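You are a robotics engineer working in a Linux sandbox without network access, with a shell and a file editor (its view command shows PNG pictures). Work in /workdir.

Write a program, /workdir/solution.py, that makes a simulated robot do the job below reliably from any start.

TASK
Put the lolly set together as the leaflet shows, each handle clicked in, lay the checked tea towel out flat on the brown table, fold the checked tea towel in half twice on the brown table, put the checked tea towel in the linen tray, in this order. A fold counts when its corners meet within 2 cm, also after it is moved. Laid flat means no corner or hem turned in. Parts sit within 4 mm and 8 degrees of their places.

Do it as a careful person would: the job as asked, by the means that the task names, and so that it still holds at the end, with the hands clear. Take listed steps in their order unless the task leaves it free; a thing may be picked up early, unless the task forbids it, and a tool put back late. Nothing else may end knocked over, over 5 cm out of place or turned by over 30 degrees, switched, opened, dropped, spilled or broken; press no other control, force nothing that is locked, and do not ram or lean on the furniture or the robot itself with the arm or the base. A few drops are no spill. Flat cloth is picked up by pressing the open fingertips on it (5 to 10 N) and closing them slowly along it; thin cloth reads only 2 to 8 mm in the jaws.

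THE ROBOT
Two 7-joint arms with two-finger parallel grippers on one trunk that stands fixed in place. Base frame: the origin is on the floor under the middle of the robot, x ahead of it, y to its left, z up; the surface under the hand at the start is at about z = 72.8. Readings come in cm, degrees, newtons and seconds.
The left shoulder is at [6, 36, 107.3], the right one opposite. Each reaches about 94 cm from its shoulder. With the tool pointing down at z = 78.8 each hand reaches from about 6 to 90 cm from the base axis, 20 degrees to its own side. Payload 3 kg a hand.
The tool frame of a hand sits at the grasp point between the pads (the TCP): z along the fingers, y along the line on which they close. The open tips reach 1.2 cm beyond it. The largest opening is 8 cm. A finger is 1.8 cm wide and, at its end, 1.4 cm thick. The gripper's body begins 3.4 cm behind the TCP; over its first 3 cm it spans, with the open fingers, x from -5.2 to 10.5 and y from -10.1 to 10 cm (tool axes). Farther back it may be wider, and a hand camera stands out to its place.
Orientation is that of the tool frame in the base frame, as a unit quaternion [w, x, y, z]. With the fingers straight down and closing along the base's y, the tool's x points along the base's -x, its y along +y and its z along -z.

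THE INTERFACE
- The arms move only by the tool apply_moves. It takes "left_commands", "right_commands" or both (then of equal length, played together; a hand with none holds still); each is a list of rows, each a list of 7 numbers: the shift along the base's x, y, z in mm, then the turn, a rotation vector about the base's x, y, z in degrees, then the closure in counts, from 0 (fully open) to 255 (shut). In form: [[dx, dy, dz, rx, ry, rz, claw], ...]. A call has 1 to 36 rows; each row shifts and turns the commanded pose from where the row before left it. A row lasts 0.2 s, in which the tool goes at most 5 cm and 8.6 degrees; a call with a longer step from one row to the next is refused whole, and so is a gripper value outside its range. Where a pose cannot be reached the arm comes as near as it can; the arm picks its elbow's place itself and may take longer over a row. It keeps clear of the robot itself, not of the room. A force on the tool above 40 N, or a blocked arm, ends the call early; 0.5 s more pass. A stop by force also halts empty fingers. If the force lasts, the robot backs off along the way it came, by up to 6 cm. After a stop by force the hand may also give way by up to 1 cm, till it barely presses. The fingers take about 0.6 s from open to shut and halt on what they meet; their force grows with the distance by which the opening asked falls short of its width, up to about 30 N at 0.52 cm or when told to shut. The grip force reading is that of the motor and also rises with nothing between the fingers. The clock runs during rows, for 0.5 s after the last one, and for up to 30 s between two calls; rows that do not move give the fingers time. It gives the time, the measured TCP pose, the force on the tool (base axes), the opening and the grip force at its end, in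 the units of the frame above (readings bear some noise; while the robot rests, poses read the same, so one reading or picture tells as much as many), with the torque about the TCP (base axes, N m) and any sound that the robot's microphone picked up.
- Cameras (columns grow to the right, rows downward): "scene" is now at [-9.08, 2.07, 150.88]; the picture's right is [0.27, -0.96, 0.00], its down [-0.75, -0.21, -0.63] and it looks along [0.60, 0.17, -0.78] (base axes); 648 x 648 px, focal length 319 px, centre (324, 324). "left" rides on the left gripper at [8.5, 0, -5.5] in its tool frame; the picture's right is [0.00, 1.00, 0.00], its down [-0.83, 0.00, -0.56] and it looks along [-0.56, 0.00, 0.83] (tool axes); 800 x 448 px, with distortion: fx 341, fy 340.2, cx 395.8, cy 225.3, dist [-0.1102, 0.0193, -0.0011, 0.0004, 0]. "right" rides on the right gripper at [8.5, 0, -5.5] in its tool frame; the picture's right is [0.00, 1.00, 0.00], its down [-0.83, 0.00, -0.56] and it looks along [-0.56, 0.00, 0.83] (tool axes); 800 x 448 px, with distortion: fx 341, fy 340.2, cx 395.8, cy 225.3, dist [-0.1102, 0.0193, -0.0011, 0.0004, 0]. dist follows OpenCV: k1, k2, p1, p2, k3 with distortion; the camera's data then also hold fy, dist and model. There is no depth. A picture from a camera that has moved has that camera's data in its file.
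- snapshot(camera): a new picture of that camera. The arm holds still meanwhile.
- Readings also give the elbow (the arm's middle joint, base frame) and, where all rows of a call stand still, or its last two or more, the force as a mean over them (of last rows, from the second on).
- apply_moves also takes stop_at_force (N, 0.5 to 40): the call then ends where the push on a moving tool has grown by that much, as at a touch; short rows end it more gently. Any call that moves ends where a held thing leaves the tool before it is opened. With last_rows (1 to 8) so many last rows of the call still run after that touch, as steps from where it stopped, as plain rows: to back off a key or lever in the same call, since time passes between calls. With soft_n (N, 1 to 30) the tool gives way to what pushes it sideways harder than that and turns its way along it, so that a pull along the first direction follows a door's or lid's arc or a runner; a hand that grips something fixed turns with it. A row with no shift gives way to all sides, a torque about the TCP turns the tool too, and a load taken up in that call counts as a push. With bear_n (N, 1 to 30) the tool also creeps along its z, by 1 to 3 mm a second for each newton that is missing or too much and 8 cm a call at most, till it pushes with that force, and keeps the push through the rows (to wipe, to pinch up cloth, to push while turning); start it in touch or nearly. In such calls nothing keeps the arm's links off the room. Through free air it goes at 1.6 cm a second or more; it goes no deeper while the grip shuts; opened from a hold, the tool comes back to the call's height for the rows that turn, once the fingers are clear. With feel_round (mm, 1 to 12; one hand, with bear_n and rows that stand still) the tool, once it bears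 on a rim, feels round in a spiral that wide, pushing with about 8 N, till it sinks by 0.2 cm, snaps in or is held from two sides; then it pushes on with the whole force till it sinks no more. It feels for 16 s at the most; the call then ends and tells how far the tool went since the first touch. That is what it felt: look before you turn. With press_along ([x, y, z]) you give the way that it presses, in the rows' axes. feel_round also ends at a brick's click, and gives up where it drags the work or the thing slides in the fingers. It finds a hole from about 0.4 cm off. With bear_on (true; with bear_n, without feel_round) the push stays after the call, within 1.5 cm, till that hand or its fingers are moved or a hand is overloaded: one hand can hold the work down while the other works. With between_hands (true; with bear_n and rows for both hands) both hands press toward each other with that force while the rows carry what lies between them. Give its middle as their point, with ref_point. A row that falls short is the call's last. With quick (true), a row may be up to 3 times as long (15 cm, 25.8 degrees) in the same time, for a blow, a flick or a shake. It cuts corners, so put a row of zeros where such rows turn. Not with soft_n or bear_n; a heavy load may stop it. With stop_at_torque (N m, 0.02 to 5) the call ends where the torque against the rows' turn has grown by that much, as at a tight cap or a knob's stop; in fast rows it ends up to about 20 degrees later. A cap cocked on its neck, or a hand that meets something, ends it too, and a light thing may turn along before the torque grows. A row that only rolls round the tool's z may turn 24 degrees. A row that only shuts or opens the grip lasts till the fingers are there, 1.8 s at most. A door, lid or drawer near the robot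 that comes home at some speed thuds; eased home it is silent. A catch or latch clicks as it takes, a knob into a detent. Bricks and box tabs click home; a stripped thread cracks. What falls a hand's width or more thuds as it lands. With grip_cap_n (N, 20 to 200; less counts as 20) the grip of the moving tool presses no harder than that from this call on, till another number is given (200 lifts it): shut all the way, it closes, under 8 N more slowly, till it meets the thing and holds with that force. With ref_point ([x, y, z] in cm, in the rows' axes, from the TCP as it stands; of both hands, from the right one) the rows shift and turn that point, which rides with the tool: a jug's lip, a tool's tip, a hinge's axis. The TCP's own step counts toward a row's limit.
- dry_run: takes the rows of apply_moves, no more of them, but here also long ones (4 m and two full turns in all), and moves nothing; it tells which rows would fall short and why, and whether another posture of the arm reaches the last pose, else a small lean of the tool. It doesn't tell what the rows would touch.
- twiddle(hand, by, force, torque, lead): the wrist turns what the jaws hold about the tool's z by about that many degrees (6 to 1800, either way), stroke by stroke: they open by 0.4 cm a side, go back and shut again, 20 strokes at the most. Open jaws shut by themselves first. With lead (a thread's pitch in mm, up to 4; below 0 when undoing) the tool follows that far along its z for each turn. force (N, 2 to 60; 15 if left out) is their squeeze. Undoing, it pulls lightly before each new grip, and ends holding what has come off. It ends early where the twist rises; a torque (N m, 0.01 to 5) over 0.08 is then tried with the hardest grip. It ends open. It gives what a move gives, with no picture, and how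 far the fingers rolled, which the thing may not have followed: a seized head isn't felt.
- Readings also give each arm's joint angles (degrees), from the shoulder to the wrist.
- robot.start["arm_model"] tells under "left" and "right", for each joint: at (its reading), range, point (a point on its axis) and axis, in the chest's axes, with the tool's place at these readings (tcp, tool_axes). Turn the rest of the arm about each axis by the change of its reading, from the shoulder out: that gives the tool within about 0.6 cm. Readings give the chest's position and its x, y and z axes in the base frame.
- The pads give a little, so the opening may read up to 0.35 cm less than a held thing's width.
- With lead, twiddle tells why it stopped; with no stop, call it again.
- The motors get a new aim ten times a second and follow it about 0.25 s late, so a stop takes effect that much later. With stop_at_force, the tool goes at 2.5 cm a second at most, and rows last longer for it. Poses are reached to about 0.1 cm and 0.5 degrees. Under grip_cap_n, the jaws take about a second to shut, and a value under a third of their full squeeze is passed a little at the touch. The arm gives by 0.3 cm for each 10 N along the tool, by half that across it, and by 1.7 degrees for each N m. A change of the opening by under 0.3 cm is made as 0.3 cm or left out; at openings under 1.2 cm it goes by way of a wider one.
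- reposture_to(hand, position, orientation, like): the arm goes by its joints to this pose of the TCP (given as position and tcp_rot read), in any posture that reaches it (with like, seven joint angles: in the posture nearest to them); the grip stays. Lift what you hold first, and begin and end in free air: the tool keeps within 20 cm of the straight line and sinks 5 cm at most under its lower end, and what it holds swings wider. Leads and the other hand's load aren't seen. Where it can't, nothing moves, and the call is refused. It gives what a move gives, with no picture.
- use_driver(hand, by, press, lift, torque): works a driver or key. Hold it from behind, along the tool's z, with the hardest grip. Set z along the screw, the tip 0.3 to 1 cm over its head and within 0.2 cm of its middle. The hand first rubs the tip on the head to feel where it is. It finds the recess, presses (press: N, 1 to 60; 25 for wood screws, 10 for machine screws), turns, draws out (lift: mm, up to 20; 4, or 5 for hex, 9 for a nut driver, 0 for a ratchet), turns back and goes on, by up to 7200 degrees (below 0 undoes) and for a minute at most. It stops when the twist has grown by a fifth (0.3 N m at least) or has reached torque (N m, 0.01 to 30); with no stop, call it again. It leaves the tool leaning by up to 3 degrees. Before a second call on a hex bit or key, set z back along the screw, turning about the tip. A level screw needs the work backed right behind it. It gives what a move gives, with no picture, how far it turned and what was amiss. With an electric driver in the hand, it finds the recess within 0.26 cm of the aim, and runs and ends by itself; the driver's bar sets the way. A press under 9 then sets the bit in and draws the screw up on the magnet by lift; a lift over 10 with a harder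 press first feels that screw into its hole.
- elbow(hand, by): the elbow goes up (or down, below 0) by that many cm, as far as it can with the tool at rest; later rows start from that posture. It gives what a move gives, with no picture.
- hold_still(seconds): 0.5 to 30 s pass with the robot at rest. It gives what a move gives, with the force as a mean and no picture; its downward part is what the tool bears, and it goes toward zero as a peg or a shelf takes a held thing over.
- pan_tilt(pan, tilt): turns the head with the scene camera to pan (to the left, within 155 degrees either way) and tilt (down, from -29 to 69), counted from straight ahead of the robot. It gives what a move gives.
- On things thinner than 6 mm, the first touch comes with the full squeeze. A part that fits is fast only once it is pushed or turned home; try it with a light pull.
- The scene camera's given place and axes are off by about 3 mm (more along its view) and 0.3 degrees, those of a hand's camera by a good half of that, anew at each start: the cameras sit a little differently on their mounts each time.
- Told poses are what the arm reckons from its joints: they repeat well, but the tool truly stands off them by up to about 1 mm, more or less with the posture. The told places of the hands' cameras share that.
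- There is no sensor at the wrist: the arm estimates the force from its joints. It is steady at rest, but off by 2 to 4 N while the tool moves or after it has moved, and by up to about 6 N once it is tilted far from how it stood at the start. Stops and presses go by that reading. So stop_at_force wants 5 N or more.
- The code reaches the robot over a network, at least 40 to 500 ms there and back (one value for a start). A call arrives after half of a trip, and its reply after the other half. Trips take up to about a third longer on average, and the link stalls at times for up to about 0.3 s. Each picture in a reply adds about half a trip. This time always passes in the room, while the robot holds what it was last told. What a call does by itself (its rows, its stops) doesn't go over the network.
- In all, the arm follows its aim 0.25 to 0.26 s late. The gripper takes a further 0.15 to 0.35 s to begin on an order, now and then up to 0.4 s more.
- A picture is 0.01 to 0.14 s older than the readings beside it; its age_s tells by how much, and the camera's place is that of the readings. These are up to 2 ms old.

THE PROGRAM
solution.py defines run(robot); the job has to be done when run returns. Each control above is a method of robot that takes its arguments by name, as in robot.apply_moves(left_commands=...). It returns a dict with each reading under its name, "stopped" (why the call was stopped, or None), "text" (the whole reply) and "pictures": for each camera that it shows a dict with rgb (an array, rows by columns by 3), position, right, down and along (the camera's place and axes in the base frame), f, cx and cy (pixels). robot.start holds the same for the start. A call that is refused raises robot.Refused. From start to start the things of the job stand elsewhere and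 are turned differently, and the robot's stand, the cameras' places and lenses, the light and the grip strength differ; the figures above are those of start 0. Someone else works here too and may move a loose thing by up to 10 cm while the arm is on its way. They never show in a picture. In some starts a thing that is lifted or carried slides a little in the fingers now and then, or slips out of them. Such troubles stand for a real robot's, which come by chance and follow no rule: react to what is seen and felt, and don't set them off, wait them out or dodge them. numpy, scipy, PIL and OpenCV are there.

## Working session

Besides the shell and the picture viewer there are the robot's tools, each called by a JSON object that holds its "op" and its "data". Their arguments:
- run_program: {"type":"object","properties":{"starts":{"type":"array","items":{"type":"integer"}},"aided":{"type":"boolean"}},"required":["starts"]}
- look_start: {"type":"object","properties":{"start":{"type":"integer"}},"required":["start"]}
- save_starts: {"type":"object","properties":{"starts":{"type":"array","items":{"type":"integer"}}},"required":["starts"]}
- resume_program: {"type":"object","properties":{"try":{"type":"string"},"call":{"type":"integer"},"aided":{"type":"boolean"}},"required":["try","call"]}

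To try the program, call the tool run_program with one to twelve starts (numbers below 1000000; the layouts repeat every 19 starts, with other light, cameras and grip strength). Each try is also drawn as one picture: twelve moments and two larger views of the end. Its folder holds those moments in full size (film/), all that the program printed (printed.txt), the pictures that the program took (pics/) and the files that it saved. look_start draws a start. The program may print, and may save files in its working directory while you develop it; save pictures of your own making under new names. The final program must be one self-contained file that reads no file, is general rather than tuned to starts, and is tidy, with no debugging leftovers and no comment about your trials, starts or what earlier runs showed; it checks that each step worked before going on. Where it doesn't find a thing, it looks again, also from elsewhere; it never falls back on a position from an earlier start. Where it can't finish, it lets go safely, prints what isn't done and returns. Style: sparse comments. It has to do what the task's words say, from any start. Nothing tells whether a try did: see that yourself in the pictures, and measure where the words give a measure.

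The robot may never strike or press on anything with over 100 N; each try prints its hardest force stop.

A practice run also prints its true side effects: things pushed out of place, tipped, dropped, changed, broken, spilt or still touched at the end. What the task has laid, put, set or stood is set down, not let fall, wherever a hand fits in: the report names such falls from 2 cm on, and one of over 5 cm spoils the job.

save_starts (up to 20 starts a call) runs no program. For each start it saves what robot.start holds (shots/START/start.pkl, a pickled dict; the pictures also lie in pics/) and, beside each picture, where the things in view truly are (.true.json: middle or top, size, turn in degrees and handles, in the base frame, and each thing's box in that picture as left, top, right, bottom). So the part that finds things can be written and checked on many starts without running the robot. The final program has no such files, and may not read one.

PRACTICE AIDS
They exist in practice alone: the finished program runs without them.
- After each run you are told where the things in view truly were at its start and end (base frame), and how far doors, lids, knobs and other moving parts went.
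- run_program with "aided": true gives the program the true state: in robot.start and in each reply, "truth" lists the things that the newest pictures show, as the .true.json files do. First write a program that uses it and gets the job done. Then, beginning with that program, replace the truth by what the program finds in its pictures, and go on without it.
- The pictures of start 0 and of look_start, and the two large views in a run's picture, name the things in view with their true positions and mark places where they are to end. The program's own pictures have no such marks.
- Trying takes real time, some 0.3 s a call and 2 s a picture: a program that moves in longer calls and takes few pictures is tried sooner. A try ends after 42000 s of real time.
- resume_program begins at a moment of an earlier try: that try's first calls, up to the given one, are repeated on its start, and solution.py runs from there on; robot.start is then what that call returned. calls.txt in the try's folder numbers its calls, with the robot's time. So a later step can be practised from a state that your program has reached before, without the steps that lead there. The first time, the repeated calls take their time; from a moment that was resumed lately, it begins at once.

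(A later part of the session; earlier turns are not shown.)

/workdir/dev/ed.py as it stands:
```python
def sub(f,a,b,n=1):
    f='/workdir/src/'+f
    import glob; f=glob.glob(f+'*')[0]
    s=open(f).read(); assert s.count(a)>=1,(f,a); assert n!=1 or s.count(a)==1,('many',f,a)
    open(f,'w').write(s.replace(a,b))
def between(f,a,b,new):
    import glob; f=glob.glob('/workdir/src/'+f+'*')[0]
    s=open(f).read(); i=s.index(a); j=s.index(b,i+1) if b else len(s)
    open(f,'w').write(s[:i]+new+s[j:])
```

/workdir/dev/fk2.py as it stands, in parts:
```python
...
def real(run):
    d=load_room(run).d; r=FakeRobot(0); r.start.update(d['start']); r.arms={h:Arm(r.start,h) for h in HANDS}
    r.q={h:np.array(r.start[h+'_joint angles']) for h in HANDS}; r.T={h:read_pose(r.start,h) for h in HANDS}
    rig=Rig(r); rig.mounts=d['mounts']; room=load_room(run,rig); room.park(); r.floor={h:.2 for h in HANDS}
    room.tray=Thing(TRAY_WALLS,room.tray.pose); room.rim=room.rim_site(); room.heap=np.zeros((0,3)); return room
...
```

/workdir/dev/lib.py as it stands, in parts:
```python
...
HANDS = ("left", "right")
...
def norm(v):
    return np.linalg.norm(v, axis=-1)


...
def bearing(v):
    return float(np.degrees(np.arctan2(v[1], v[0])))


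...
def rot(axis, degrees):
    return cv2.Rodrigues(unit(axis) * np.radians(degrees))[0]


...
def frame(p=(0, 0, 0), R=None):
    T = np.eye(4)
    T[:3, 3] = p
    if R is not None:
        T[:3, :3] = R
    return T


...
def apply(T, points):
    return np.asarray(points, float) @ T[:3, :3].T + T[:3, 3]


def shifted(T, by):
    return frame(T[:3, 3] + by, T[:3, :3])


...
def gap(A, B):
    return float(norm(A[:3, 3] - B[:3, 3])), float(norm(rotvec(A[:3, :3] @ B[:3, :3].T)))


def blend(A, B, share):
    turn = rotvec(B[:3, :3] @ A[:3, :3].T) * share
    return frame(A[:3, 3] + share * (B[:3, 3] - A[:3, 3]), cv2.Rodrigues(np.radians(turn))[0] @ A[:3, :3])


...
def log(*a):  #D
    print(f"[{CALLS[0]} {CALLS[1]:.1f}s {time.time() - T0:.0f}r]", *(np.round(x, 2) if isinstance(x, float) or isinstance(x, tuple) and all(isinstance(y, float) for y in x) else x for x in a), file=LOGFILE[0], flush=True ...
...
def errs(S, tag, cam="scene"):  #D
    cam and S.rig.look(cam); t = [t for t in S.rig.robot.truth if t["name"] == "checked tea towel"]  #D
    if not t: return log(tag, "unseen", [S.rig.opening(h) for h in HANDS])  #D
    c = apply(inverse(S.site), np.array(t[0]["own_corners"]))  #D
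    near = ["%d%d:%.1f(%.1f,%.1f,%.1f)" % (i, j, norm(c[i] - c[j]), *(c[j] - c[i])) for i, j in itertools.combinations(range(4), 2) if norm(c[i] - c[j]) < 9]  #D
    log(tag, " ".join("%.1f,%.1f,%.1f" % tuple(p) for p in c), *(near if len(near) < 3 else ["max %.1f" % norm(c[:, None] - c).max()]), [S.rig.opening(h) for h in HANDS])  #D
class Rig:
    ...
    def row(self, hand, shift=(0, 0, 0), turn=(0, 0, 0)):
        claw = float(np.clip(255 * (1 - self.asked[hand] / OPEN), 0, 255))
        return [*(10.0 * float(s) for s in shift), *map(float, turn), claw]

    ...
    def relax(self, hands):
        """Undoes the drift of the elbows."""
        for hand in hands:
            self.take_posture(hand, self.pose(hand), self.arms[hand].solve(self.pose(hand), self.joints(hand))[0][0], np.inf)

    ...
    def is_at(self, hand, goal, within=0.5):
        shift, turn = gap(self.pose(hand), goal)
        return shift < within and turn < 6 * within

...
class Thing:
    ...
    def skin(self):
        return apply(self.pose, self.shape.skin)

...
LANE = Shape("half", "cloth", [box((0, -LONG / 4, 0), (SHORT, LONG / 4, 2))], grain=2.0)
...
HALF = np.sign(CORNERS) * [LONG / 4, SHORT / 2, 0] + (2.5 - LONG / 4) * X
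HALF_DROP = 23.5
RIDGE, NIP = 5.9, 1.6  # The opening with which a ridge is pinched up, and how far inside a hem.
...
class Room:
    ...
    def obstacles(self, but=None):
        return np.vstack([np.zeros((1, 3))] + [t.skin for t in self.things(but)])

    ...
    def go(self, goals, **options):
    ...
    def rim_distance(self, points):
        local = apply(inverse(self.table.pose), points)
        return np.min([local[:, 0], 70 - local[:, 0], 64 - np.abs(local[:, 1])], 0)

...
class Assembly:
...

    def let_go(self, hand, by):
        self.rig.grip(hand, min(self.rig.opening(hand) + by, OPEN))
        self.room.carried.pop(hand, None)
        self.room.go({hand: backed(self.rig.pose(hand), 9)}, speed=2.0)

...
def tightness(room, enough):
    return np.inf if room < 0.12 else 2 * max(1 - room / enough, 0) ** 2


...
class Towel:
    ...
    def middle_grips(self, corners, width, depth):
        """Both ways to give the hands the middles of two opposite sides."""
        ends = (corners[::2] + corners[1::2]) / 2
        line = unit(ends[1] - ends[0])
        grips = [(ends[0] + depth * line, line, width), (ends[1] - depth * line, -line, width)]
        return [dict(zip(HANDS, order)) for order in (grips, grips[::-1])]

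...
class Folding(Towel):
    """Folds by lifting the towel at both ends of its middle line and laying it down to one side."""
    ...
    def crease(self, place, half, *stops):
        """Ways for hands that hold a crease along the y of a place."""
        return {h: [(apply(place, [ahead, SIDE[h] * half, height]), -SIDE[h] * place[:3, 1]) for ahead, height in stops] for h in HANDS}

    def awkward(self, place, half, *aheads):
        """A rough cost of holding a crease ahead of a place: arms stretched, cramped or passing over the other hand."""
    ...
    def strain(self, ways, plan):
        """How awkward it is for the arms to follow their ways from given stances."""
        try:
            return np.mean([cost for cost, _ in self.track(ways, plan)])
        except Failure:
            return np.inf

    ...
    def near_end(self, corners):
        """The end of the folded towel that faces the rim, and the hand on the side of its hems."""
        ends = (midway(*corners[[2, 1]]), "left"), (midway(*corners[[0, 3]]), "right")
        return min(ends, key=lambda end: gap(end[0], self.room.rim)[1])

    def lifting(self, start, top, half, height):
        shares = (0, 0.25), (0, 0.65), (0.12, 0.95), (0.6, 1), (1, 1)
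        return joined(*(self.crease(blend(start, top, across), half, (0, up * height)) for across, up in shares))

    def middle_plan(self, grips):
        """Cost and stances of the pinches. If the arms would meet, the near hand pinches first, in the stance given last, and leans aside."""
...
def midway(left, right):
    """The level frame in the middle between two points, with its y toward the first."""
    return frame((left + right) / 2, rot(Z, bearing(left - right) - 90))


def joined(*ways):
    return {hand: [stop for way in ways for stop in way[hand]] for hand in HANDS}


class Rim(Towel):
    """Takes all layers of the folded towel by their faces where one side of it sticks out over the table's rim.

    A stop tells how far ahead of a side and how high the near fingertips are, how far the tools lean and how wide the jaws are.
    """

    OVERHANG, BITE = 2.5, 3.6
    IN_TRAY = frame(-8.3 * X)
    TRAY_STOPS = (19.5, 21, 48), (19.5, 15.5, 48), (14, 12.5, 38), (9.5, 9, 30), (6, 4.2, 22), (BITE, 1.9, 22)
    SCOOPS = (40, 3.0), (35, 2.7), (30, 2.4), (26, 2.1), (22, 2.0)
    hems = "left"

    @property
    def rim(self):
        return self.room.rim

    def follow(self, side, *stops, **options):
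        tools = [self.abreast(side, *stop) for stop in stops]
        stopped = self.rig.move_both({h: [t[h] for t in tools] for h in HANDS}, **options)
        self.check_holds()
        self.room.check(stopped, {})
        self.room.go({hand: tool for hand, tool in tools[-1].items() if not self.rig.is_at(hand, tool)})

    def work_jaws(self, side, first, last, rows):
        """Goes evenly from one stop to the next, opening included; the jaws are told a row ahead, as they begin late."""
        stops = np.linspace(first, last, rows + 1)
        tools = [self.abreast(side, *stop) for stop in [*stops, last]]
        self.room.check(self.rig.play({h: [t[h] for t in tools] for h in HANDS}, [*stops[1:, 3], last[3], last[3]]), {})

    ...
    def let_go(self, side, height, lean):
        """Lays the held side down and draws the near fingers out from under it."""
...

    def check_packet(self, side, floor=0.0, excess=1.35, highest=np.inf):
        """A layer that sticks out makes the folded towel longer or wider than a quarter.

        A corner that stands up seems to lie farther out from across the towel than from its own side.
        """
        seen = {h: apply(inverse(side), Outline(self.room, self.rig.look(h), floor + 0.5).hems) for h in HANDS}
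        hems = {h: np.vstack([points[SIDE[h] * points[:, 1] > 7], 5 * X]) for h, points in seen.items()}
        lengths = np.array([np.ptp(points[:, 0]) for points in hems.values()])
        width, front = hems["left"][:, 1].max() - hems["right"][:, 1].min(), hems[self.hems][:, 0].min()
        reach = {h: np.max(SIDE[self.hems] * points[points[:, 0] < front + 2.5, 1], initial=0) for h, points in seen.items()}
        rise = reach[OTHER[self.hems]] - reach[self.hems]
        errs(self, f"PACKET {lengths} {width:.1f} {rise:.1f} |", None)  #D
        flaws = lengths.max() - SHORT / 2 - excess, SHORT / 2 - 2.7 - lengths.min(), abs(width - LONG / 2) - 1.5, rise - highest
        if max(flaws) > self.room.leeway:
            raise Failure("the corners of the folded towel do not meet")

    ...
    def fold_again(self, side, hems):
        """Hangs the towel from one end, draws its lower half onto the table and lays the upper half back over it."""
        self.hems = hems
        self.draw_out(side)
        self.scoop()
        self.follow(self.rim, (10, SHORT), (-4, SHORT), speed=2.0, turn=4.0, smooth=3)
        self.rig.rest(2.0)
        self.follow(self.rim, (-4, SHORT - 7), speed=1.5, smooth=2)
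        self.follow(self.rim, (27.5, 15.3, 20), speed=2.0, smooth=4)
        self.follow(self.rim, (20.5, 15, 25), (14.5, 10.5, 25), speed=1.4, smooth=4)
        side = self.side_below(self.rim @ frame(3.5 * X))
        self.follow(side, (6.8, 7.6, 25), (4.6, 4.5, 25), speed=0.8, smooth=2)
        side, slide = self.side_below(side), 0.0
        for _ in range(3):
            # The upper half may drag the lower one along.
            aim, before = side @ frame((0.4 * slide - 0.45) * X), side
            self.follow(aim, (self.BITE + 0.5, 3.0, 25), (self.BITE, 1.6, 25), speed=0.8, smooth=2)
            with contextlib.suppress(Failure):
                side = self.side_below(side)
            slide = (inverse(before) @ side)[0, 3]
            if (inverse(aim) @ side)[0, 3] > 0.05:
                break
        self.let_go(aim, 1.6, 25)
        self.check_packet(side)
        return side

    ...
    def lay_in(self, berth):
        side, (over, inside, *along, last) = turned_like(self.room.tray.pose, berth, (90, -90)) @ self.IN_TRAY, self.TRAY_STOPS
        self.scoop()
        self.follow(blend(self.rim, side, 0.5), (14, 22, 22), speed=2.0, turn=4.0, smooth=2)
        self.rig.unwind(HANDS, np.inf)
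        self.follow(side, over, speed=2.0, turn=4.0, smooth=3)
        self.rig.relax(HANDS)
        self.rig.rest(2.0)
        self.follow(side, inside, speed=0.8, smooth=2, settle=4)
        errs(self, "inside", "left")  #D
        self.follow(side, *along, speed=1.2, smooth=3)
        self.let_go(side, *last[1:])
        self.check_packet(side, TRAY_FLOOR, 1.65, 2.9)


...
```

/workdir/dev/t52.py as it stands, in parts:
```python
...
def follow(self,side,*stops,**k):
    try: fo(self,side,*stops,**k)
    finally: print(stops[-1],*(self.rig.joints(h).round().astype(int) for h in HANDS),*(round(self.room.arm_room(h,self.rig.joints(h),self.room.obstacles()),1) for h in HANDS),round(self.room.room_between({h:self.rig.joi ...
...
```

```bash
cd /workdir && cat src/05_rig.py && sed -n 1,83p src/12_models.py
```

```text
class Rig:
    """The robot, driven by absolute poses."""

    def __init__(self, robot):
        self.robot = robot
        self.state, self.table, self.clicked = robot.start, None, False
        self.arms = {h: Arm(robot.start, h) for h in HANDS}
        self.asked = {h: OPEN for h in HANDS}
        self.mounts = {h: inverse(self.pose(h)) @ self.shoot(h).told for h in HANDS}
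        self.mount_errors = {h: np.eye(4) for h in HANDS}

    def pose(self, hand):
        return read_pose(self.state, hand)

    def place(self, hand):
        return np.array(self.state[hand + "_position"], float)

    def opening(self, hand):
        return float(self.state[hand + "_gripper_width"])

    def force(self, hand):
        return np.array(self.state[hand + "_wrist_force"], float)

    def joints(self, hand):
        return np.array(self.state[hand + "_joint angles"], float)

    def shoot(self, camera):
        return Picture(self.robot.snapshot(camera=camera)["pictures"][camera], camera)

    def look(self, camera):
        picture = self.shoot(camera)
        picture.table = self.table
        if camera in HANDS:
            picture.tool, picture.opening = picture.told @ inverse(self.mounts[camera]), self.opening(camera)
            picture.pose = picture.told @ self.mount_errors[camera]
        return picture

    def row(self, hand, shift=(0, 0, 0), turn=(0, 0, 0)):
        claw = float(np.clip(255 * (1 - self.asked[hand] / OPEN), 0, 255))
        return [*(10.0 * float(s) for s in shift), *map(float, turn), claw]

    def send(self, rows, **options):
        self.state = self.robot.apply_moves(**{h + "_commands": r for h, r in rows.items()}, **options)
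        self.clicked |= bool(re.search("^heard.*(snap|click)", self.state["text"], re.MULTILINE))
        return self.state["stopped"]

    def play(self, tracks, widths=None, **options):
        """Runs through one pose a row for each hand, and one opening if given; returns why it stopped early, or None."""
        count = len(next(iter(tracks.values())))
        for first in range(0, count, 36):
            rows = {}
            for hand, track in tracks.items():
                now, rows[hand] = self.pose(hand), []
                for k, goal in enumerate(track[first:first + 36], first):
                    shift, turn = goal[:3, 3] - now[:3, 3], rotvec(goal[:3, :3] @ now[:3, :3].T)
                    share = 1 / max(1, norm(shift) / 4.95, norm(turn) / 8.55)
                    self.asked[hand] = widths[k] if widths else self.asked[hand]
                    rows[hand].append(self.row(hand, shift * share, turn * share))
                    now = blend(now, goal, share)
            stopped = self.send(rows, **options)
            if stopped or "out of reach" in self.state["text"]:
                return stopped
        return None

    def move_both(self, goals, speed=4.0, turn=8.0, settle=1, smooth=1, **options):
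        """Straight moves through each hand's list of poses, in step with each other, averaged over `smooth` rows."""
        ways = {h: [self.pose(h)] + (g if isinstance(g, list) else [g]) for h, g in goals.items()}
        tracks = {h: [] for h in ways}
        for leg in range(len(next(iter(ways.values()))) - 1):
            spans = np.array([gap(way[leg], way[leg + 1]) for way in ways.values()])
            count = max(1, int(np.ceil((spans / [speed, turn]).max())))
            for hand, way in ways.items():
                tracks[hand] += [blend(way[leg], way[leg + 1], (k + 1) / count) for k in range(count)]
        for hand, way in ways.items():
            track = np.array(way[:1] * (smooth - 1) + tracks[hand] + way[-1:] * (settle + smooth - 1))
            means = [track[k - smooth:k].mean(0) for k in range(smooth, len(track) + 1)]
            tracks[hand] = [aim(*mean[:3, [3, 2, 0]].T) for mean in means]
        return self.play(tracks, **options)

    def move(self, hand, goal, **options):
        return self.move_both({hand: goal}, **options)

    def probe(self, hand, goal, speed, force):
        """Moves toward the goal until something stops the hand twice at one place; tells whether it did."""
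        for _ in range(6):
            before = self.place(hand)
            if not self.move(hand, goal, speed=speed, stop_at_force=force):
                return False
            if norm(self.place(hand) - before) < 0.15:
                break
            speed = min(speed, 0.16)
        return True

    def swing(self, ways, speed):
        """Follows each hand's poses, slowly where it sinks near the table, and ends in the posture of its last joints."""
        steps = np.array([[(*gap(a, b), (a[2, 3] - b[2, 3]) * (b[2, 3] < TABLE_HEIGHT + 16)) for a, b in zip(poses, poses[1:])]
                          for poses, _ in ways.values()])
        rows = np.concatenate([[0], np.cumsum((steps / [speed, 8.2, 1.5]).max((0, 2)) + 1e-6)])
        marks = np.interp(np.linspace(0, rows[-1], int(rows[-1]) + 2)[1:-1], rows, np.arange(len(rows)))
        stopped = self.play({h: [blend(*poses[int(m):int(m) + 2], m % 1) for m in marks] + [poses[-1]] * 2
                             for h, (poses, _) in ways.items()})
        for hand, (poses, joints) in () if stopped else ways.items():
            self.take_posture(hand, poses[-1], joints[-1])
        return stopped

    def take_posture(self, hand, goal, joints, floor=20.0):
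        """Takes a posture in steps so small that the tool hardly stirs, or else with a swing that stays over the floor."""
        arm, now = self.arms[hand], self.joints(hand)
        if self.is_at(hand, goal):
            if np.abs(joints - now).max() < 18:
                return
            for count in (2, 3, 5, 9):
                steps, slack = arm.solve([goal] * count, np.linspace(now, joints, count), 6)
                strays = [gap(arm.tool_at(between), goal) for between in (steps[1:] + steps[:-1]) / 2]
                if slack[1:].min() >= 0 and np.less(strays, (0.8, 4)).all():
                    for step in steps[1:]:
                        self.reposture(hand, goal, step)
                    log("  posture", hand, count - 1, *(q.round().astype(int) for q in (now, self.joints(hand) - joints)), np.round(gap(self.pose(hand), goal), 1))  #D
                    return
        shares = np.linspace(0, 1, 5)
        way = arm.path(now, joints, self.pose(hand), goal, shares)
        if min(pose[2, 3] for pose in way) > TABLE_HEIGHT + floor:
            for pose, share in zip(way[1:], shares[1:]):
                self.reposture(hand, pose, now + share * (joints - now))
            log("  SWUNG", hand, *(q.round().astype(int) for q in (now, self.joints(hand), joints)))  #D
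        elif min(way[0][2, 3], goal[2, 3]) > TABLE_HEIGHT + floor + 25:
            self.reposture(hand, goal, joints)
            log("  DIRECT", hand, *(q.round().astype(int) for q in (now, self.joints(hand), joints)))  #D

    def relax(self, hands):
        """Undoes the drift of the elbows."""
        for hand in hands:
            self.take_posture(hand, self.pose(hand), self.arms[hand].solve(self.pose(hand), self.joints(hand))[0][0], np.inf)

    def unwind(self, hands, floor=20.0):
        """Brings the arms back to the plain postures for their poses."""
        for hand in hands:
            (joints,), (slack,) = self.arms[hand].solve(self.pose(hand))
            if slack > 0:
                self.take_posture(hand, self.pose(hand), joints, floor)

    def is_at(self, hand, goal, within=0.5):
        shift, turn = gap(self.pose(hand), goal)
        return shift < within and turn < 6 * within

    def break_out(self, hand, goal, floor):
        """Frees an arm whose joints are at their ends by turning them straight to the plain posture at a goal."""
        self.take_posture(hand, goal, self.arms[hand].solve(goal)[0][0], floor)

    def reposture(self, hand, goal, joints):
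        x, y, z, w = Rotation.from_matrix(goal[:3, :3]).as_quat().tolist()
        try:
            self.state = self.robot.reposture_to(hand=hand, position=goal[:3, 3].tolist(),
                                                 orientation=[w, x, y, z], like=joints.tolist())
        except self.robot.Refused:
            if not self.is_at(hand, goal):
                raise Failure(f"the {hand} arm finds no way to its goal") from None

    def grip(self, hands, width, wait=1, **options):
        hands = [hands] if isinstance(hands, str) else list(hands)
        for hand in hands:
            self.asked[hand] = width
        self.send({h: [self.row(h)] * (1 + wait) for h in hands}, **options)
        return self.opening(hands[0])

    def rest(self, seconds=0.5):
        self.state = self.robot.hold_still(seconds=seconds)

    def turn_head(self, pan, tilt):
        self.state = self.robot.pan_tilt(pan=float(pan), tilt=float(tilt))


def rounded(wx, wy, cut, *heights):
    return Hull([(i * (wx / 2 - a), j * (wy / 2 - cut + a), z)
                 for i in (-1, 1) for j in (-1, 1) for a in (0, cut) for z in heights])


# The parts have z up as they sit in the finished set, and x across their thin side.
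MOULD = Shape("mould", "pale",
              [taper((0, 1.4, 3.1), (1.6, 2.0, 4.0), (6.4, 2.0, 4.0)), taper((6.4, 2.7, 4.7), (7.2, 2.7, 4.7))],
              [rot(Y, 180), rot(Y, 86), rot(X, 86), np.eye(3)])
HANDLE = Shape("handle", "orange",
               [taper((0, 0.28, 0.5), (0.4, 0.28, 1.0), (4.4, 0.28, 1.0)),
                taper((4.38, 1.15, 3.1), (4.68, 1.45, 3.4), (5.1, 1.45, 3.4)),
                taper((5.1, 2.66, 4.64), (5.38, 2.66, 4.64)), rounded(0.86, 2.18, 0.18, 5.38, 8.5)],
               [rot(Y, 106), rot(Y, 77), rot(X, 111), rot(X, 68)])
FUNNEL = Shape("funnel", "green",
               [turned((0, 0.78), (0.4, 1.1), (2.5, 1.1)), turned((2.45, 1.65), (4.42, 4.32), (5.4, 4.32))],
               [rot(Y, 180), rot(Y, 69), rot(Y, 90)])
STAND = Shape("stand", "blue", [box((-8.2, -3.6, 0), (8.2, 3.6, 4.2)), box((-1.4, 3.6, 0), (1.4, 6.8, 4.2))], grain=0.9)
BLOCK = Shape("block", "wood", [taper((0, 16.4, 5.2), (3.0, 16.4, 5.2))], grain=0.9)
TRAY = Shape("tray", "wood", [rounded(31.0, 23.0, 1.0, 0, 3.5)], grain=1.5)
TRAY_WALLS = Shape("tray", "wood", [box((s * 14.9, -11.5, 0), (s * 15.5, 11.5, 3.5)) for s in (-1, 1)]
                   + [box((-15.5, s * 10.9, 0), (15.5, s * 11.5, 3.5)) for s in (-1, 1)], grain=1.0)
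LEAFLET = Shape("leaflet", "pale", [Hull([(x, y, z) for x, z in ((-9.65, 0), (9.65, 0), (5.3, 26.4)) for y in (-21, 21)])], grain=2.0)
TABLE = Shape("table", "brown", [box((0, -64, -3), (70, 64, 0))], grain=30.0)
PLATE = Shape("plate", "black", [box((-15, -52, 70), (16.5, 52, 74))], grain=30.0)
LONG, SHORT = 51.4, 35.4
DIAGONAL = float(np.hypot(LONG, SHORT))
CORNERS = np.array([(1, 1, 0), (1, -1, 0), (-1, -1, 0), (-1, 1, 0)]) * [SHORT / 2, LONG / 2, 0]
SHEET = Shape("towel", "cloth", [taper((0, SHORT, LONG), (2, SHORT, LONG))], grain=2.0)
LANE = Shape("half", "cloth", [box((0, -LONG / 4, 0), (SHORT, LONG / 4, 2))], grain=2.0)
PACKET = Shape("quarter", "cloth", [box((0, -LONG / 4, 0), (SHORT / 2, LONG / 4, 2))], grain=2.0)
TABLE_HEIGHT = 72.8
HALF = np.sign(CORNERS) * [LONG / 4, SHORT / 2, 0] + (2.5 - LONG / 4) * X
HALF_DROP = 23.5
RIDGE, NIP = 5.9, 1.6  # The opening with which a ridge is pinched up, and how far inside a hem.
TRAY_FLOOR = 0.6
JAW_ROOM = 0.7

SEATS = ([(MOULD, frame((x, 0, 0.8))) for x in (-5.6, 0, 5.6)]
         + [(HANDLE, frame((x, 0, 2.95))) for x in (-5.6, 0, 5.6)]
         + [(FUNNEL, frame((0, 5.4, 1.65)))])
DEPTHS = {MOULD: 3.4, HANDLE: 5.05, FUNNEL: 2.55}

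PAD = Shape("pad", "black", [Hull([(s * x, y, z) for s in (-1, 1) for y in (0.0, 1.02)
                                   for x, z in ((0.8, -0.56), (0.8, 0.95), (0.7, 1.14), (0.52, 1.22))])])
FINGER = Shape("finger", "pale",
               [box((-0.88, 0, -0.58), (0.88, 1.42, TIP)),
                Hull([(s * x, y, z) for s in (-1, 1) for x, y, z in (
                    (0.9, 0.9, -0.5), (0.9, 1.6, -0.5), (1.05, 2.65, -2.5), (1.05, 1.5, -4.0), (1.05, 2.65, -4.0))])])
GRIPPER = Shape("gripper", "pale",
                [taper((-3.4, 3.9, 20.0), (-5.0, 4.2, 20.5), (-10.0, 4.8, 20.2)),
                 box((-5.2, -1.8, -7.6), (-2.0, 1.8, -4.5)),
                 Hull([(x, y, z) for y in (-1.1, 1.1) for x, z in ((7.6, -6.1), (9.35, -4.9), (10.6, -6.7), (8.8, -7.9))]),
                 Hull([(x, y, z + dz) for y in (-0.5, 0.5) for dz in (-0.6, 0.6) for x, z in ((2, -8.8), (8.5, -6.7))]),
                 rounded(9.2, 9.2, 2.7, -10.0, -28.0)], grain=1.0)
BALL = Shape("ball", "pale", [turned(*((ARM_RADIUS * np.sin(a), 2.1 * ARM_RADIUS * np.cos(a)) for a in (-1.2, -0.4, 0.4, 1.2)))],
             grain=9.0)


def fingers(tool, opening, shape=FINGER):
    return [Thing(shape, tool @ frame(R=rot(Z, turn)) @ frame(opening / 2 * Y)) for turn in (0, 180)]


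def hand_parts(tool, opening):
    return fingers(tool, opening) + [Thing(GRIPPER, tool)]


def clearance(parts, points, enough=3.0):
    """Distance between solids and a cloud of points, up to `enough`."""
    for part in parts:
        local = apply(inverse(part.pose), points)
        for hull in part.shape.hulls:
            reach = max(enough, 0.0)
            near = ((local > hull.corners.min(0) - reach) & (local < hull.corners.max(0) + reach)).all(1)
            if near.any():
                enough = min(enough, float(hull.distance(local[near]).min()))
    return enough


def skin_of(things):
    return np.vstack([t.skin for t in things])
```

```bash
cd /workdir/dev && cat fk2.py && cat x_tray.py && cat t47.py && cat t45.py && cat m28.py && cat par.sh ed.py build.sh
```

```text
from fake import *
lib.LOGFILE[0]=open('/dev/null','w')
lib.tell=lib.true=lib.errs=lambda *a:None; lib.PAR={}
class O:
    def __init__(s,*a): pass
    def corner_like(s,tip,inward,w): return Corner(tip,inward,90)
    def span(s,c,d): return c.tip+d*c.inward,5
    def square(s,t,i): return t
    def reach(s,t,i): return 0
lib.Outline=O
def pr(s,h,g,*a): s.move(h,g); return False
Rig.probe=pr
lib.locate_tray=lambda room:room.park()
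def take(s,hand,part,grasp,joints):
    s.room.travel({hand:backed(s.pick_pose(part,grasp),10)},{hand:joints}); s.rig.move(hand,s.pick_pose(part,grasp)); s.room.carried[hand]=part.shape,inverse(part.pose)@s.rig.pose(hand)
Assembly.take=take
def ready(st,shift=(0,0,0)):
    room=fake_room(st); room.loose=[]; rig=room.rig; rig.robot.floor={h:.2 for h in HANDS}
    for t in [room.table]+room.things(): t.pose=shifted(t.pose,np.array(shift,float))
    A=Assembly(room); room.seated={k:Thing(s,A.seat(k)) for k,(s,_) in enumerate(SEATS)}
    for _ in range(3):
        if not A.make_room(): break
        room.park()
    room.tray=Thing(TRAY_WALLS,room.tray.pose); room.rim=room.rim_site(); room.heap=np.zeros((0,3))
    return room
def real(run):
    d=load_room(run).d; r=FakeRobot(0); r.start.update(d['start']); r.arms={h:Arm(r.start,h) for h in HANDS}
    r.q={h:np.array(r.start[h+'_joint angles']) for h in HANDS}; r.T={h:read_pose(r.start,h) for h in HANDS}
    rig=Rig(r); rig.mounts=d['mounts']; room=load_room(run,rig); room.park(); r.floor={h:.2 for h in HANDS}
    room.tray=Thing(TRAY_WALLS,room.tray.pose); room.rim=room.rim_site(); room.heap=np.zeros((0,3)); return room
FakeRobot.dry_run=lambda s,**k:dict(text='every row is in reach')
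O.bound=lambda s,t,*w:t

def restore(robot, path):
    d = pickle.load(open(path, 'rb'))
    robot.start = {**d['start'], **robot.start}; robot.start['arm_model'] = d['start']['arm_model']
    rig = Rig(robot); rig.mounts, rig.mount_errors = d['mounts'], d['errors']
    SH = {s.name: s for s in globals().values() if isinstance(s, Shape)}
    room = Room(rig); t = lambda x: None if x is None else Thing(SH[x[0]], x[1])
    for k in ("table", "tray", "leaflet", "stand", "block"): setattr(room, k, t(d[k]))
    room.seated = {k: t(x) for k, x in d['seated'].items()}; rig.table = room.table
    room.rim = room.rim_site()
    return room

def run(robot):
    robot = Spy(robot)
    room = restore(robot, '/workdir/runs/119_start96/room393.pkl'); rig = room.rig
    rig.asked.update(left=0.0, right=0.0); room.pinched.update(left=0, right=0)
    R = Rim(room); side = frame((74.28, 19.75, 73.54), rot(Z, 81.41 - 90)) @ R.IN_TRAY; R.site = side
    for stops, opt in VARIANT:
        R.follow(side, *stops, **opt); errs(R, f"at {stops[-1]}", "left")
    R.let_go(side, *LAST)
    with contextlib.suppress(Failure): R.check_packet(side, TRAY_FLOOR)
    print(open("log.txt").read())
from m27 import *
import re
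l0=lib.log
lib.log=lambda *a: print(*a) if a[0] in('place','fold options') else l0(*a)
for a in sys.argv[1:]:
    run,call=a.split(':'); room=real(run); F=Folding(room); out.clear()
    L=open(f'/workdir/runs/{run}/log.txt').read().split('\n')
    m=[l for l in L if '] measured' in l and int(l.split()[0][1:])<=int(call)][-1]
    c=apply(F.site,np.array([list(map(float,p.split(',')))+[.2] for p in m.split('measured')[1].split()[:4]]))
    print(c[:,:2].ravel())
    for cost,p in F.half_places(frame(R=rot(Z,-96))): print(round(cost,1),apply(inverse(room.rim),p[:3,3])[:2],round(bearing(p[:3,0])-bearing(room.rim[:3,0])),end=' | ')
    for g in F.middle_grips(c,RIDGE,NIP):
        cost,p,_=F.middle_plan(g); print(run,round(cost,1),p and [(round(angle_between(s.tool[:3,2],-Z)),s.turn) for s in p.values()],bearing(midway(g['left'][0],g['right'][0])[:3,0]))
    try: F.fold_once(c)
    except Failure as e: out.append(str(e)+str([f.name+str(f.lineno) for f in traceback.extract_tb(e.__traceback__)][1:]))
    print(*out)
from m27 import *
import glob,re
lib.log=lambda *a: out.append('%.1f'%a[1]) if a[0]=='berth' else 0
for st in map(int,sys.argv[1:]):
    out.clear(); seen=set()
    for d in sorted(glob.glob('/workdir/runs/*_start*/room*.pkl'),key=lambda p:-int(p.split('/')[3].split('_')[0])):
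        run=d.split('/')[3]; n=int(run.split('start')[1])
        if n%19!=st or n in seen or int(run.split('_')[0])<95: continue
        seen.add(n)
        try: room=real(run)
        except Exception as e: continue
        out.append(' %d(%.0f,%.0f)'%(n,*room.rim[:2,3]))
        try: Rim(room).berth()
        except Failure: out.append('NONE')
    print(st,'base %.0f'%ready(st).rim[0,3],*out,flush=True)
from m27 import *
import m27
Rim.check_packet=lambda *a:None
def lg2(*a):
    if a[0]=='  round': out.append('r'+' '.join('%d,%d'%tuple(q[1:]) for q in a[1:]))
    elif a[0]=='place': out.append('p%d'%a[-1])
    else: lg(*a)
lib.log=lg2
for st in map(int,sys.argv[1:]):
    room=ready(st,eval(os.environ.get('SH','(0,0,0)'))); S=Folding(room); R=Rim(room); out.clear(); t0=time.time(); rig=room.rig; r0=rig.robot.rep; home=room.tray.pose
    try:
        _,c=Flattening(room).close_ups(apply(S.site,CORNERS+(S.near+SHORT/2)*X))
        side,hm=S.near_end(S.check_half(S.fold_once(c))); side=R.fold_again(side,hm); R.draw_out(side); b=R.berth(); room.park(); slide_tray(room,b@frame(R=rot(Z,90)))
        R.lay_in(b); room.park(); slide_tray(room,home)
    except Failure as e: out.append(str(e)+str([f.name+str(f.lineno) for f in traceback.extract_tb(e.__traceback__)][1:]))
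    print(st,*out,'rep',rig.robot.rep-r0,round(time.time()-t0),flush=True)
#!/bin/bash
export OMP_NUM_THREADS=1; cd /workdir/dev
timeout 550 python3 $1 0 1 2 3 4 5 6 7 8 9 > /tmp/o1 2>&1 &
timeout 550 python3 $1 10 11 12 13 14 15 16 17 18 > /tmp/o2 2>&1; wait; cat /tmp/o1 /tmp/o2 | cut -c1-260
def sub(f,a,b,n=1):
    f='/workdir/src/'+f
    import glob; f=glob.glob(f+'*')[0]
    s=open(f).read(); assert s.count(a)>=1,(f,a); assert n!=1 or s.count(a)==1,('many',f,a)
    open(f,'w').write(s.replace(a,b))
def between(f,a,b,new):
    import glob; f=glob.glob('/workdir/src/'+f+'*')[0]
    s=open(f).read(); i=s.index(a); j=s.index(b,i+1) if b else len(s)
    open(f,'w').write(s[:i]+new+s[j:])
#!/bin/bash
# usage: build.sh [extra dev files]
cd /workdir && cat src/*.py "$@" > solution.py && python3 -c "import ast;ast.parse(open('solution.py').read())" && cat src/*.py > dev/lib.py && wc -l solution.py
```

```bash
cd /workdir && cp -r src old/src_123 && cd dev && cat > e.py <<'EOF'
from ed import *
sub('35','''        self.room.go({hand: tool for hand, tool in tools[-1].items() if not self.rig.is_at(hand, tool)})
''','''        short = {hand: tool for hand, tool in tools[-1].items() if not self.rig.is_at(hand, tool)}
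        self.rig.relax(short)
        self.room.go(short)
''')
sub('35','''(14.5, 10.5, 25), speed=1.4, smooth=4)
''','''(14.5, 10.5, 25), speed=1.4, smooth=4)
        self.rig.relax(HANDS)
''')
sub('35','(6, 4.2, 22), (BITE, 1.9, 22)','(6.2, 4.4, 22), (4.0, 2.3, 19)')
between('35','    def let_go(','    def check_packet','''    def let_go(self, side, ahead, height, lean):
        """Lays the held side down and draws the near fingers out from under it."""
        self.follow(side, (ahead, height, lean), speed=0.8, smooth=2)
        errs(self, "down", "left")  #D
        self.held.clear()
        self.work_jaws(side, (ahead, height, lean, 0), (ahead - 0.5, height, lean, 4), 6)
        out = ahead - self.BITE
        self.follow(side, (out, height, lean, 4), (out - 0.6, height + 2, lean, 4), (out + 1, height + 10, 10, 4), speed=0.7)
        errs(self, "let go", None)  #D

''')
sub('35','self.let_go(aim, 1.6, 25)','self.let_go(aim, self.BITE, 1.6, 25)')
sub('35','self.let_go(side, *last[1:])','self.let_go(side, *last)')
EOF
python3 e.py && ./build.sh && cat m27.py && python3 t47.py 119_start92:1100 123_start92:1100
```

```text
3043 solution.py
from fk2 import *
import traceback
out=[]
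def where(): return [f.name for f in traceback.extract_stack() if f.name in('take_lowest','stretch','show_flaps','hang','turn_over','lay_out','iron','take_corner','put_down','park','scoop','fold_once')][-1:]
def lg(*a):
    t=' '.join(map(str,a)).strip()
    if a[0]=='pinch': out.append(''.join(f'({l},{t})' for l,t in a[-2] if l or t%180) or '.')
    elif t.startswith('SHORT'): out.append('SHORT'+str(where())+(t[5:150] if os.environ.get('V') else ''))
    elif t.split()[0] in('PARK','NO','MISSED','SWUNG','ASIDE'): out.append(t[:5]+str(where()))
lib.log=lg; lib.true=lambda *a:None
if __name__=='__main__':
  for st in map(int,sys.argv[1:]):
    room=ready(st,eval(os.environ.get('SH','(0,0,0)'))); S=Spreading(room); F=Flattening(room); out.clear(); t0=time.time(); rig=room.rig; r0=rig.robot.rep
    c=apply(S.site,CORNERS+(S.near+SHORT/2)*X+.2*Z); I=inwards_of(c); rng=np.random.default_rng(st+int(os.environ.get('SEED',0))*100)
    o=O(); o.area=LONG*SHORT; o.corners=lambda b:[Corner(*x,90) for x in zip(c,I)]; o.points=c
    O.corner_like=lambda s,tip,inward,w:Corner(tip,rot(Z,rng.normal()*15)@inward,90)
    def hl(h): O.points=np.array([at_height(S.tips(h),room.z)+3*S.way(0,SIDE[h])]); return 59
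    S.hanging_length=hl; S.upper_flap=lambda o:HANDS[rng.integers(2)]
    o.sheet=lambda:(c,I); S.overview=lambda:(room.park(),o)[1]
    def over(): S.turn_over(S.hang())
    try:
      for f in (lambda:S.unfold(o),over,lambda:S.lay_out(S.hang()),room.park,lambda:F.iron(c)): out.append('|'); f()
    except Failure as e: out.append(str(e)+str([f.name+str(f.lineno) for f in traceback.extract_tb(e.__traceback__)][2:]))
    print(st,round(S.near-S.edge,1),*out,'rep',rig.robot.rep-r0,round(time.time()-t0),flush=True)
[ 87.86  29.14  82.09 -21.94  47.11 -17.96  52.37  33.07]
3.7 [30.12 10.2 ] -10 | 3.7 [32.05  6.46] -20 | 3.7 [30.12  8.2 ] -10 | 3.9 [32.05  8.46] -20 | 4.0 [30.12  6.2 ] -10 | 4.1 [30.12 12.2 ] -10 | 4.3 [33.14  4.82] -30 | 4.3 [32.05  4.46] -20 | 4.4 [33.14  6.83] -30 | 4.7 [33.14  2.82] -30 | 4.7 [27.4 14. ] 0 | 4.7 [32.05 10.46] -20 | 119_start92 3.2 [(25, 0), (17, 0)] -96.40405380609866
119_start92 inf None 83.59594619390134
fold options [7.52  inf 7.6   inf 7.85 7.85  inf  inf  inf  inf 8.4   inf]
place [ 5.29 -1.26] -19
. ASIDE['fold_once'] (17,0)
[ 78.45  31.44  73.91 -19.37  47.64 -17.71  50.17  34.11]
3.6 [30.12 10.2 ] -10 | 3.7 [32.05  6.46] -20 | 3.7 [30.12  8.2 ] -10 | 3.8 [32.05  8.46] -20 | 4.0 [30.12 12.2 ] -10 | 4.0 [30.12  6.2 ] -10 | 4.3 [33.14  4.82] -30 | 4.3 [32.05  4.46] -20 | 4.4 [33.14  6.83] -30 | 4.7 [32.05 10.46] -20 | 4.7 [27.4 14. ] 0 | 4.7 [33.14  2.82] -30 | 123_start92 1.0 [(25, 0), (0, 0)] -94.53388330582644
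123_start92 1.0 [(12, 0), (6, 0)] 85.46611669417356
fold options [5.01  inf 5.12  inf 5.36 5.36  inf  inf  inf  inf 5.99  inf  inf 4.79  inf 4.9   inf  inf 5.01  inf  inf  inf 5.25 5.26]
place [-3.12 -1.8 ] 81
(12,0)(6,0)
```

```bash
cd /workdir && python3 dev/sm.py 123 92 | sed -E 's/ (h|s|t)[0-9]+//g' | cut -c1-1500; grep -E "place|fold options|measured" runs/123_start92/log.txt | cut -c1-200
```

```text
start92 514r c253 !a handle has to be put down where th 532r
    c318 !a handle has to be put down where th 652r
    c566 [.1 .2 .4 1.4 .2 9.3 1.9 13.1] I c601 [.2 .2 .4 .3 .1 .1 .5 .3] c637 FOLD1[-.1 1.3 -.5 .2 .8] 1.2 1.5 c678 !a corner of T is not where it should 2877r
    c708 !the left hand gets no hold of T 3187r
    c728 !T is not in the right hand 3322r
    c840 [.3 -.1 .4 3.1 .2 7.2 .3 5.1] I c873 [.5 .1 .2 .3 .3 .1 .0 .1] c909 FOLD1[-.4 2.0 1.4 .1 1.4] 4.0 1.8 c910 !the first fold is askew 4497r
    c951 !the left hand gets no hold of T 4885r
    c1080 [.1 .7 .3 1.2 .4 9.1 .5 7.0] I c1115 [.3 .2 .2 .7 .0 .5 .1 .2]
[80 148.8s 185r] TROUBLE a move was stopped: stopped in row 10 (left hand): the held thing left the tool; the commanded pose is now the measured one
[138 261.1s 306r] TROUBLE a move was stopped: stopped in row 3 (left hand): the held thing left the tool; the commanded pose is now the measured one
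[242 448.4s 514r]   felt plug [0.22 0.11 0.16] the right tool went since the first touch: [0.06, 0.0, -0.07] | heard: snap | stopped in row 2 (right hand): it sank and bears again, or is held from two
[574 1194.5s 2063r] measured 3.0,24.9 2.5,-26.3 -23.6,-25.8 -19.1,27.3 sides [51.2  26.12 53.29 22.31] lacks [ 0.32  0.36  0.03 -0.92] | -24.5,25.0,-0.9 3.1,25.2,0.1 2.6,-26.0,0.3 -23.9,-25.0,0.1 0.74
[607 1279.4s 2289r] measured 12.0,25.0 11.9,-26.5 -23.5,-25.7 -23.7,25.2 sides [51.53 35.5  50.87 35.68] lacks [0.52 0.08 0.42 0.46] | -23.3,25.7,-0.1 12.3,24.4,0.2 12.1,-26.3,0.2 -22.6,-25.7,0.2 0.99
[607 1279.4s 2309r] fold options [ inf 7.84 7.84  inf 8.08  inf  inf 8.41  inf  inf  inf  inf]
[607 1279.4s 2309r] place [ 4.24 -1.02] -19
[637 1387.2s 2584r] measured 12.7,14.0 0.3,-19.1 -23.3,-10.4 -10.5,23.9 sides [35.3  25.18 36.6  25.23] lacks [-0.84 -0.24  0.1   0.86] | -23.4,-10.4,0.6 -10.6,23.0,0.4 -9.2,23.7,0.1 -22.8,-9.4,0.4 0.
[846 1924.4s 4083r] measured 2.9,26.3 4.3,-25.2 -23.9,-25.9 -27.4,25.6 sides [51.59 28.24 51.67 30.29] lacks [0.08 0.01 0.6  3.44] | 2.7,26.6,0.5 -22.4,25.6,-0.7 -15.3,-23.7,0.4 4.2,-24.7,1.2 0.82 tcp
[879 2008.9s 4236r] measured 11.7,26.2 12.0,-25.4 -23.4,-25.3 -23.6,26.1 sides [51.66 35.48 51.42 35.3 ] lacks [0.45 0.12 0.14 0.41] | 11.4,26.2,0.1 -23.0,26.0,0.7 -22.7,-25.2,0.8 12.1,-24.9,0.4 0.99 
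[879 2008.9s 4250r] fold options [ inf 7.45 7.45  inf 7.69  inf  inf 8.01  inf  inf  inf  inf]
[879 2008.9s 4250r] place [ 4.3 -1.1] -19
[909 2115.8s 4495r] measured 13.0,12.7 0.3,-18.7 -23.9,-10.5 -11.2,24.1 sides [33.85 25.5  36.86 26.75] lacks [ 0.15 -0.79  0.03  1.16] | -11.6,22.7,0.1 -23.6,-10.5,1.0 -22.9,-9.1,0.1 -7.7,23.2,0.1 0.
[1088 2571.4s 5851r] measured 2.5,26.1 3.3,-24.9 -23.0,-26.0 -25.9,25.8 sides [51.   26.27 51.92 28.43] lacks [ 0.14  0.62 -0.39  1.56] | -24.7,-25.1,0.2 2.0,-24.1,2.0 2.4,26.0,0.8 -19.7,24.6,2.5 0.78
[1121 2655.4s 5997r] measured 12.1,25.2 11.3,-26.2 -23.7,-25.8 -23.1,25.8 sides [51.39 34.94 51.53 35.23] lacks [0.3  0.1  0.39 0.95] | -23.2,-25.6,0.1 10.8,-25.7,1.1 12.0,24.8,0.6 -22.4,25.8,-0.5 0.9
[1121 2655.4s 6015r] fold options [ inf 7.65 7.65  inf 7.89  inf  inf 8.21  inf  inf  inf  inf]
[1121 2655.4s 6015r] place [ 4.3 -1.1] -19
```

```bash
cd /workdir/dev && cat > t55.py <<'EOF'
from m27 import *
import re
for a in sys.argv[1:]:
    run,call=a.split(':'); room=real(run); F=Folding(room); out.clear(); self=F
    L=open(f'/workdir/runs/{run}/log.txt').read().split('\n')
    m=[l for l in L if '] measured' in l and int(l.split()[0][1:])<=int(call)][-1]
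    c=apply(F.site,np.array([list(map(float,p.split(',')))+[.2] for p in m.split('measured')[1].split()[:4]]))
    print(room.rim[:3,3],bearing(room.rim[:3,0]))
    things, lane = cKDTree(room.obstacles()[:, :2]), LANE.skin[LANE.skin[:, 2] < 0.1]
    for grips in F.middle_grips(c,RIDGE,NIP):
        cost,plan,_=F.middle_plan(grips)
        if not plan: continue
        start, half = midway(grips["left"][0], grips["right"][0]), norm(grips["left"][0] - grips["right"][0]) / 2
        print('grip',cost,bearing(start[:3,0]))
        sg=np.sign(bearing(start[:3,0]))
        for ahead in (3,1,-1):
          for turn in (90,80,70,60,50,40):
            turn=turn*sg; row=[]
            for left in range(-4,24,4):
                place = room.rim @ frame(left * Y, rot(Z, turn)) @ frame(-HALF.mean(0))
                place = shifted(place, (ahead - room.rim_distance(apply(place, HALF)).min()) * room.rim[:3, 0])
                side = self.near_end(apply(place, HALF))[0]
                free = [things.query(apply(blend(side, room.rim, share), lane)[:, :2])[0].min() for share in (0, 0.25, 0.5, 0.75)]
                c1=self.awkward(place, 16.5, -24, 0) + self.awkward(side, 10.5, 4); c2=norm(np.divide(gap(side, room.rim), (60, 60))) ** 2
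                c3=tightness(free[0] - 2, 5.0) + tightness(min(free) - 0.5, 2.0)
                lift = self.lifting(start, place @ frame(-32.5 * X), half, HALF_DROP + 4)
                lay = self.crease(place, half, (-30.5, HALF_DROP + 0.3), (-19.3, HALF_DROP - 2), (-9, 12), (-2, 3), (0.5, 1))
                s=self.strain(joined(lift, lay, self.crease(place, half, (6.5, 2))), plan) if c3<np.inf else np.nan
                row.append('%.1f/%.1f/%.1f/%.1f'%(c1,c2,c3,s))
            print(ahead,turn,*row,flush=True)
EOF
OMP_NUM_THREADS=1 python3 t55.py 123_start92:610
```

```text
[46.62  1.88 72.47] -14.999999999999998
grip 3.2364907126490463 -96.80579468297456
3 -90.0 10.1/0.0/inf/nan 11.7/0.0/0.1/inf 13.6/0.0/0.0/inf 15.7/0.0/0.0/inf 18.4/0.0/0.0/inf 21.8/0.1/0.0/inf 25.8/0.1/0.0/inf
3 -80.0 6.5/0.1/1.4/inf 6.4/0.0/0.1/inf 7.7/0.0/0.0/inf 9.3/0.0/0.0/inf 11.2/0.1/0.0/inf 13.7/0.1/0.0/inf 16.9/0.1/0.0/inf
3 -70.0 7.1/0.2/1.4/inf 6.3/0.1/0.9/inf 5.7/0.1/0.7/inf 5.3/0.1/0.5/inf 5.7/0.1/0.4/inf 7.3/0.2/0.2/inf 9.5/0.2/0.6/inf
3 -60.0 7.1/0.3/1.9/inf 6.4/0.3/1.6/inf 5.9/0.3/1.3/inf 5.5/0.3/1.0/inf 5.1/0.3/0.7/inf 4.9/0.3/0.1/inf 4.9/0.3/inf/nan
3 -50.0 6.5/0.6/inf/nan 5.9/0.5/1.4/inf 5.5/0.5/1.0/inf 5.1/0.5/0.8/inf 4.9/0.5/0.0/inf 4.8/0.5/0.7/inf 4.7/0.5/inf/nan
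3 -40.0 5.2/0.8/inf/nan 4.8/0.8/1.2/inf 4.4/0.8/0.4/inf 4.2/0.8/0.0/inf 4.1/0.7/0.0/inf 4.0/0.8/1.6/inf 4.0/0.8/inf/nan
1 -90.0 9.3/0.0/inf/nan 11.0/0.0/0.2/inf 12.9/0.0/0.0/inf 15.1/0.0/0.0/inf 17.8/0.0/0.0/3.5 21.1/0.1/0.0/3.7 25.1/0.1/0.0/inf
1 -80.0 5.4/0.0/1.1/inf 5.8/0.0/0.0/inf 7.2/0.0/0.0/inf 8.8/0.0/0.0/inf 10.7/0.1/0.0/inf 13.1/0.1/0.0/inf 16.2/0.1/0.0/inf
1 -70.0 5.9/0.2/1.0/inf 5.1/0.1/0.2/inf 4.6/0.1/0.1/inf 4.2/0.1/0.0/inf 5.3/0.1/0.0/inf 6.9/0.2/0.0/inf 9.0/0.2/0.7/inf
1 -60.0 5.9/0.3/1.1/inf 5.3/0.3/0.5/inf 4.8/0.3/0.3/inf 4.4/0.3/0.2/inf 4.1/0.3/0.1/inf 3.9/0.3/0.2/inf 3.9/0.3/inf/nan
1 -50.0 5.3/0.5/1.5/inf 4.8/0.5/0.4/inf 4.4/0.5/0.2/inf 4.1/0.5/0.2/inf 3.9/0.5/0.0/inf 3.7/0.5/0.9/inf 3.7/0.5/inf/nan
1 -40.0 4.2/0.8/inf/nan 3.8/0.8/0.4/inf 3.5/0.8/0.0/inf 3.2/0.7/0.0/inf 3.1/0.7/0.1/inf 3.1/0.7/1.9/inf 3.1/0.7/inf/nan
-1 -90.0 8.6/0.0/inf/nan 10.4/0.0/0.5/inf 12.4/0.0/0.0/3.1 14.6/0.0/0.0/3.0 17.3/0.0/0.0/3.1 20.6/0.1/0.0/3.1 24.5/0.1/0.0/3.2
-1 -80.0 4.3/0.0/0.9/inf 5.3/0.0/0.0/inf 6.7/0.0/0.0/inf 8.4/0.0/0.0/inf 10.3/0.1/0.0/inf 12.7/0.1/0.0/2.8 15.8/0.1/0.0/2.9
-1 -70.0 4.8/0.1/0.7/inf 4.1/0.1/0.0/inf 3.6/0.1/0.0/inf 3.7/0.1/0.0/inf 5.0/0.1/0.0/inf 6.6/0.1/0.0/inf 8.7/0.2/1.0/inf
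-1 -60.0 4.8/0.3/0.6/inf 4.2/0.3/0.0/inf 3.8/0.3/0.0/inf 3.4/0.3/0.0/inf 3.1/0.3/0.0/inf 3.0/0.3/0.3/inf 3.6/0.3/inf/nan
-1 -50.0 4.2/0.5/0.9/inf 3.8/0.5/0.0/inf 3.4/0.5/0.0/inf 3.1/0.5/0.0/inf 2.9/0.5/0.0/inf 2.8/0.5/1.1/inf 2.8/0.5/inf/nan
-1 -40.0 3.2/0.8/1.6/inf 2.9/0.8/0.1/inf 2.6/0.7/0.0/inf 2.4/0.7/0.0/inf 2.3/0.7/0.1/inf 2.3/0.7/inf/nan 2.3/0.7/inf/nan
```

```bash
cd /workdir/runs && for d in $(ls -d 1[12][0-9]_start* | sort -t_ -k1,1n); do p=$(grep -E "\] place" $d/log.txt 2>/dev/null | awk '{print $NF}' | tr '\n' ' '); [ -n "$p" ] && echo -n "$d: $p$(grep -c SUCCESS $d/log.txt)| "; done
```

```text
111_start22: -51 0| 111_start24: 78 78 0| 111_start31: 75 0| 111_start33: 60 0| 111_start34: 69 0| 114_start20: 72 72 0| 114_start21: -75 -75 0| 114_start23: 69 69 0| 114_start25: -63 0| 114_start26: 75 1| 114_start37: 69 0| 114_start38: -45 -45 0| 114_start47: -30 1| 115_start39: 72 0| 115_start40: -75 0| 115_start42: 73 72 2| 115_start43: 89 90 90 1| 115_start50: 75 0| 115_start52: 59 60 0| 115_start57: -60 0| 117_start58: 72 72 2| 117_start60: -51 -51 0| 117_start61: 70 1| 117_start63: -64 1| 117_start64: 59 1| 117_start65: -74 -75 0| 117_start69: 74 1| 117_start72: 70 69 1| 117_start73: 84 81 1| 117_start74: -60 1| 117_start75: 69 1| 118_start76: -44 1| 118_start79: -49 1| 118_start80: 69 0| 118_start84: -72 1| 118_start85: -60 -60 1| 118_start86: -60 0| 118_start87: -60 1| 118_start89: -45 1| 118_start90: 60 1| 119_start101: -63 -63 -63 0| 119_start103: -74 -75 1| 119_start104: -45 -45 1| 119_start81: 90 0| 119_start92: -24 -24 -24 0| 119_start93: -63 1| 119_start94: 69 1| 119_start95: -45 1| 119_start96: -34 1| 119_start97: -73 1| 119_start98: -59 1| 123_start106: -59 1| 123_start107: 71 1| 123_start108: -60 1| 123_start109: 60 1| 123_start110: 74 1| 123_start118: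 71 1| 123_start120: -63 1| 123_start121: 58 1| 123_start124: -60 -60 0| 123_start48: -58 0| 123_start92: -19 -19 -19 0| 
```

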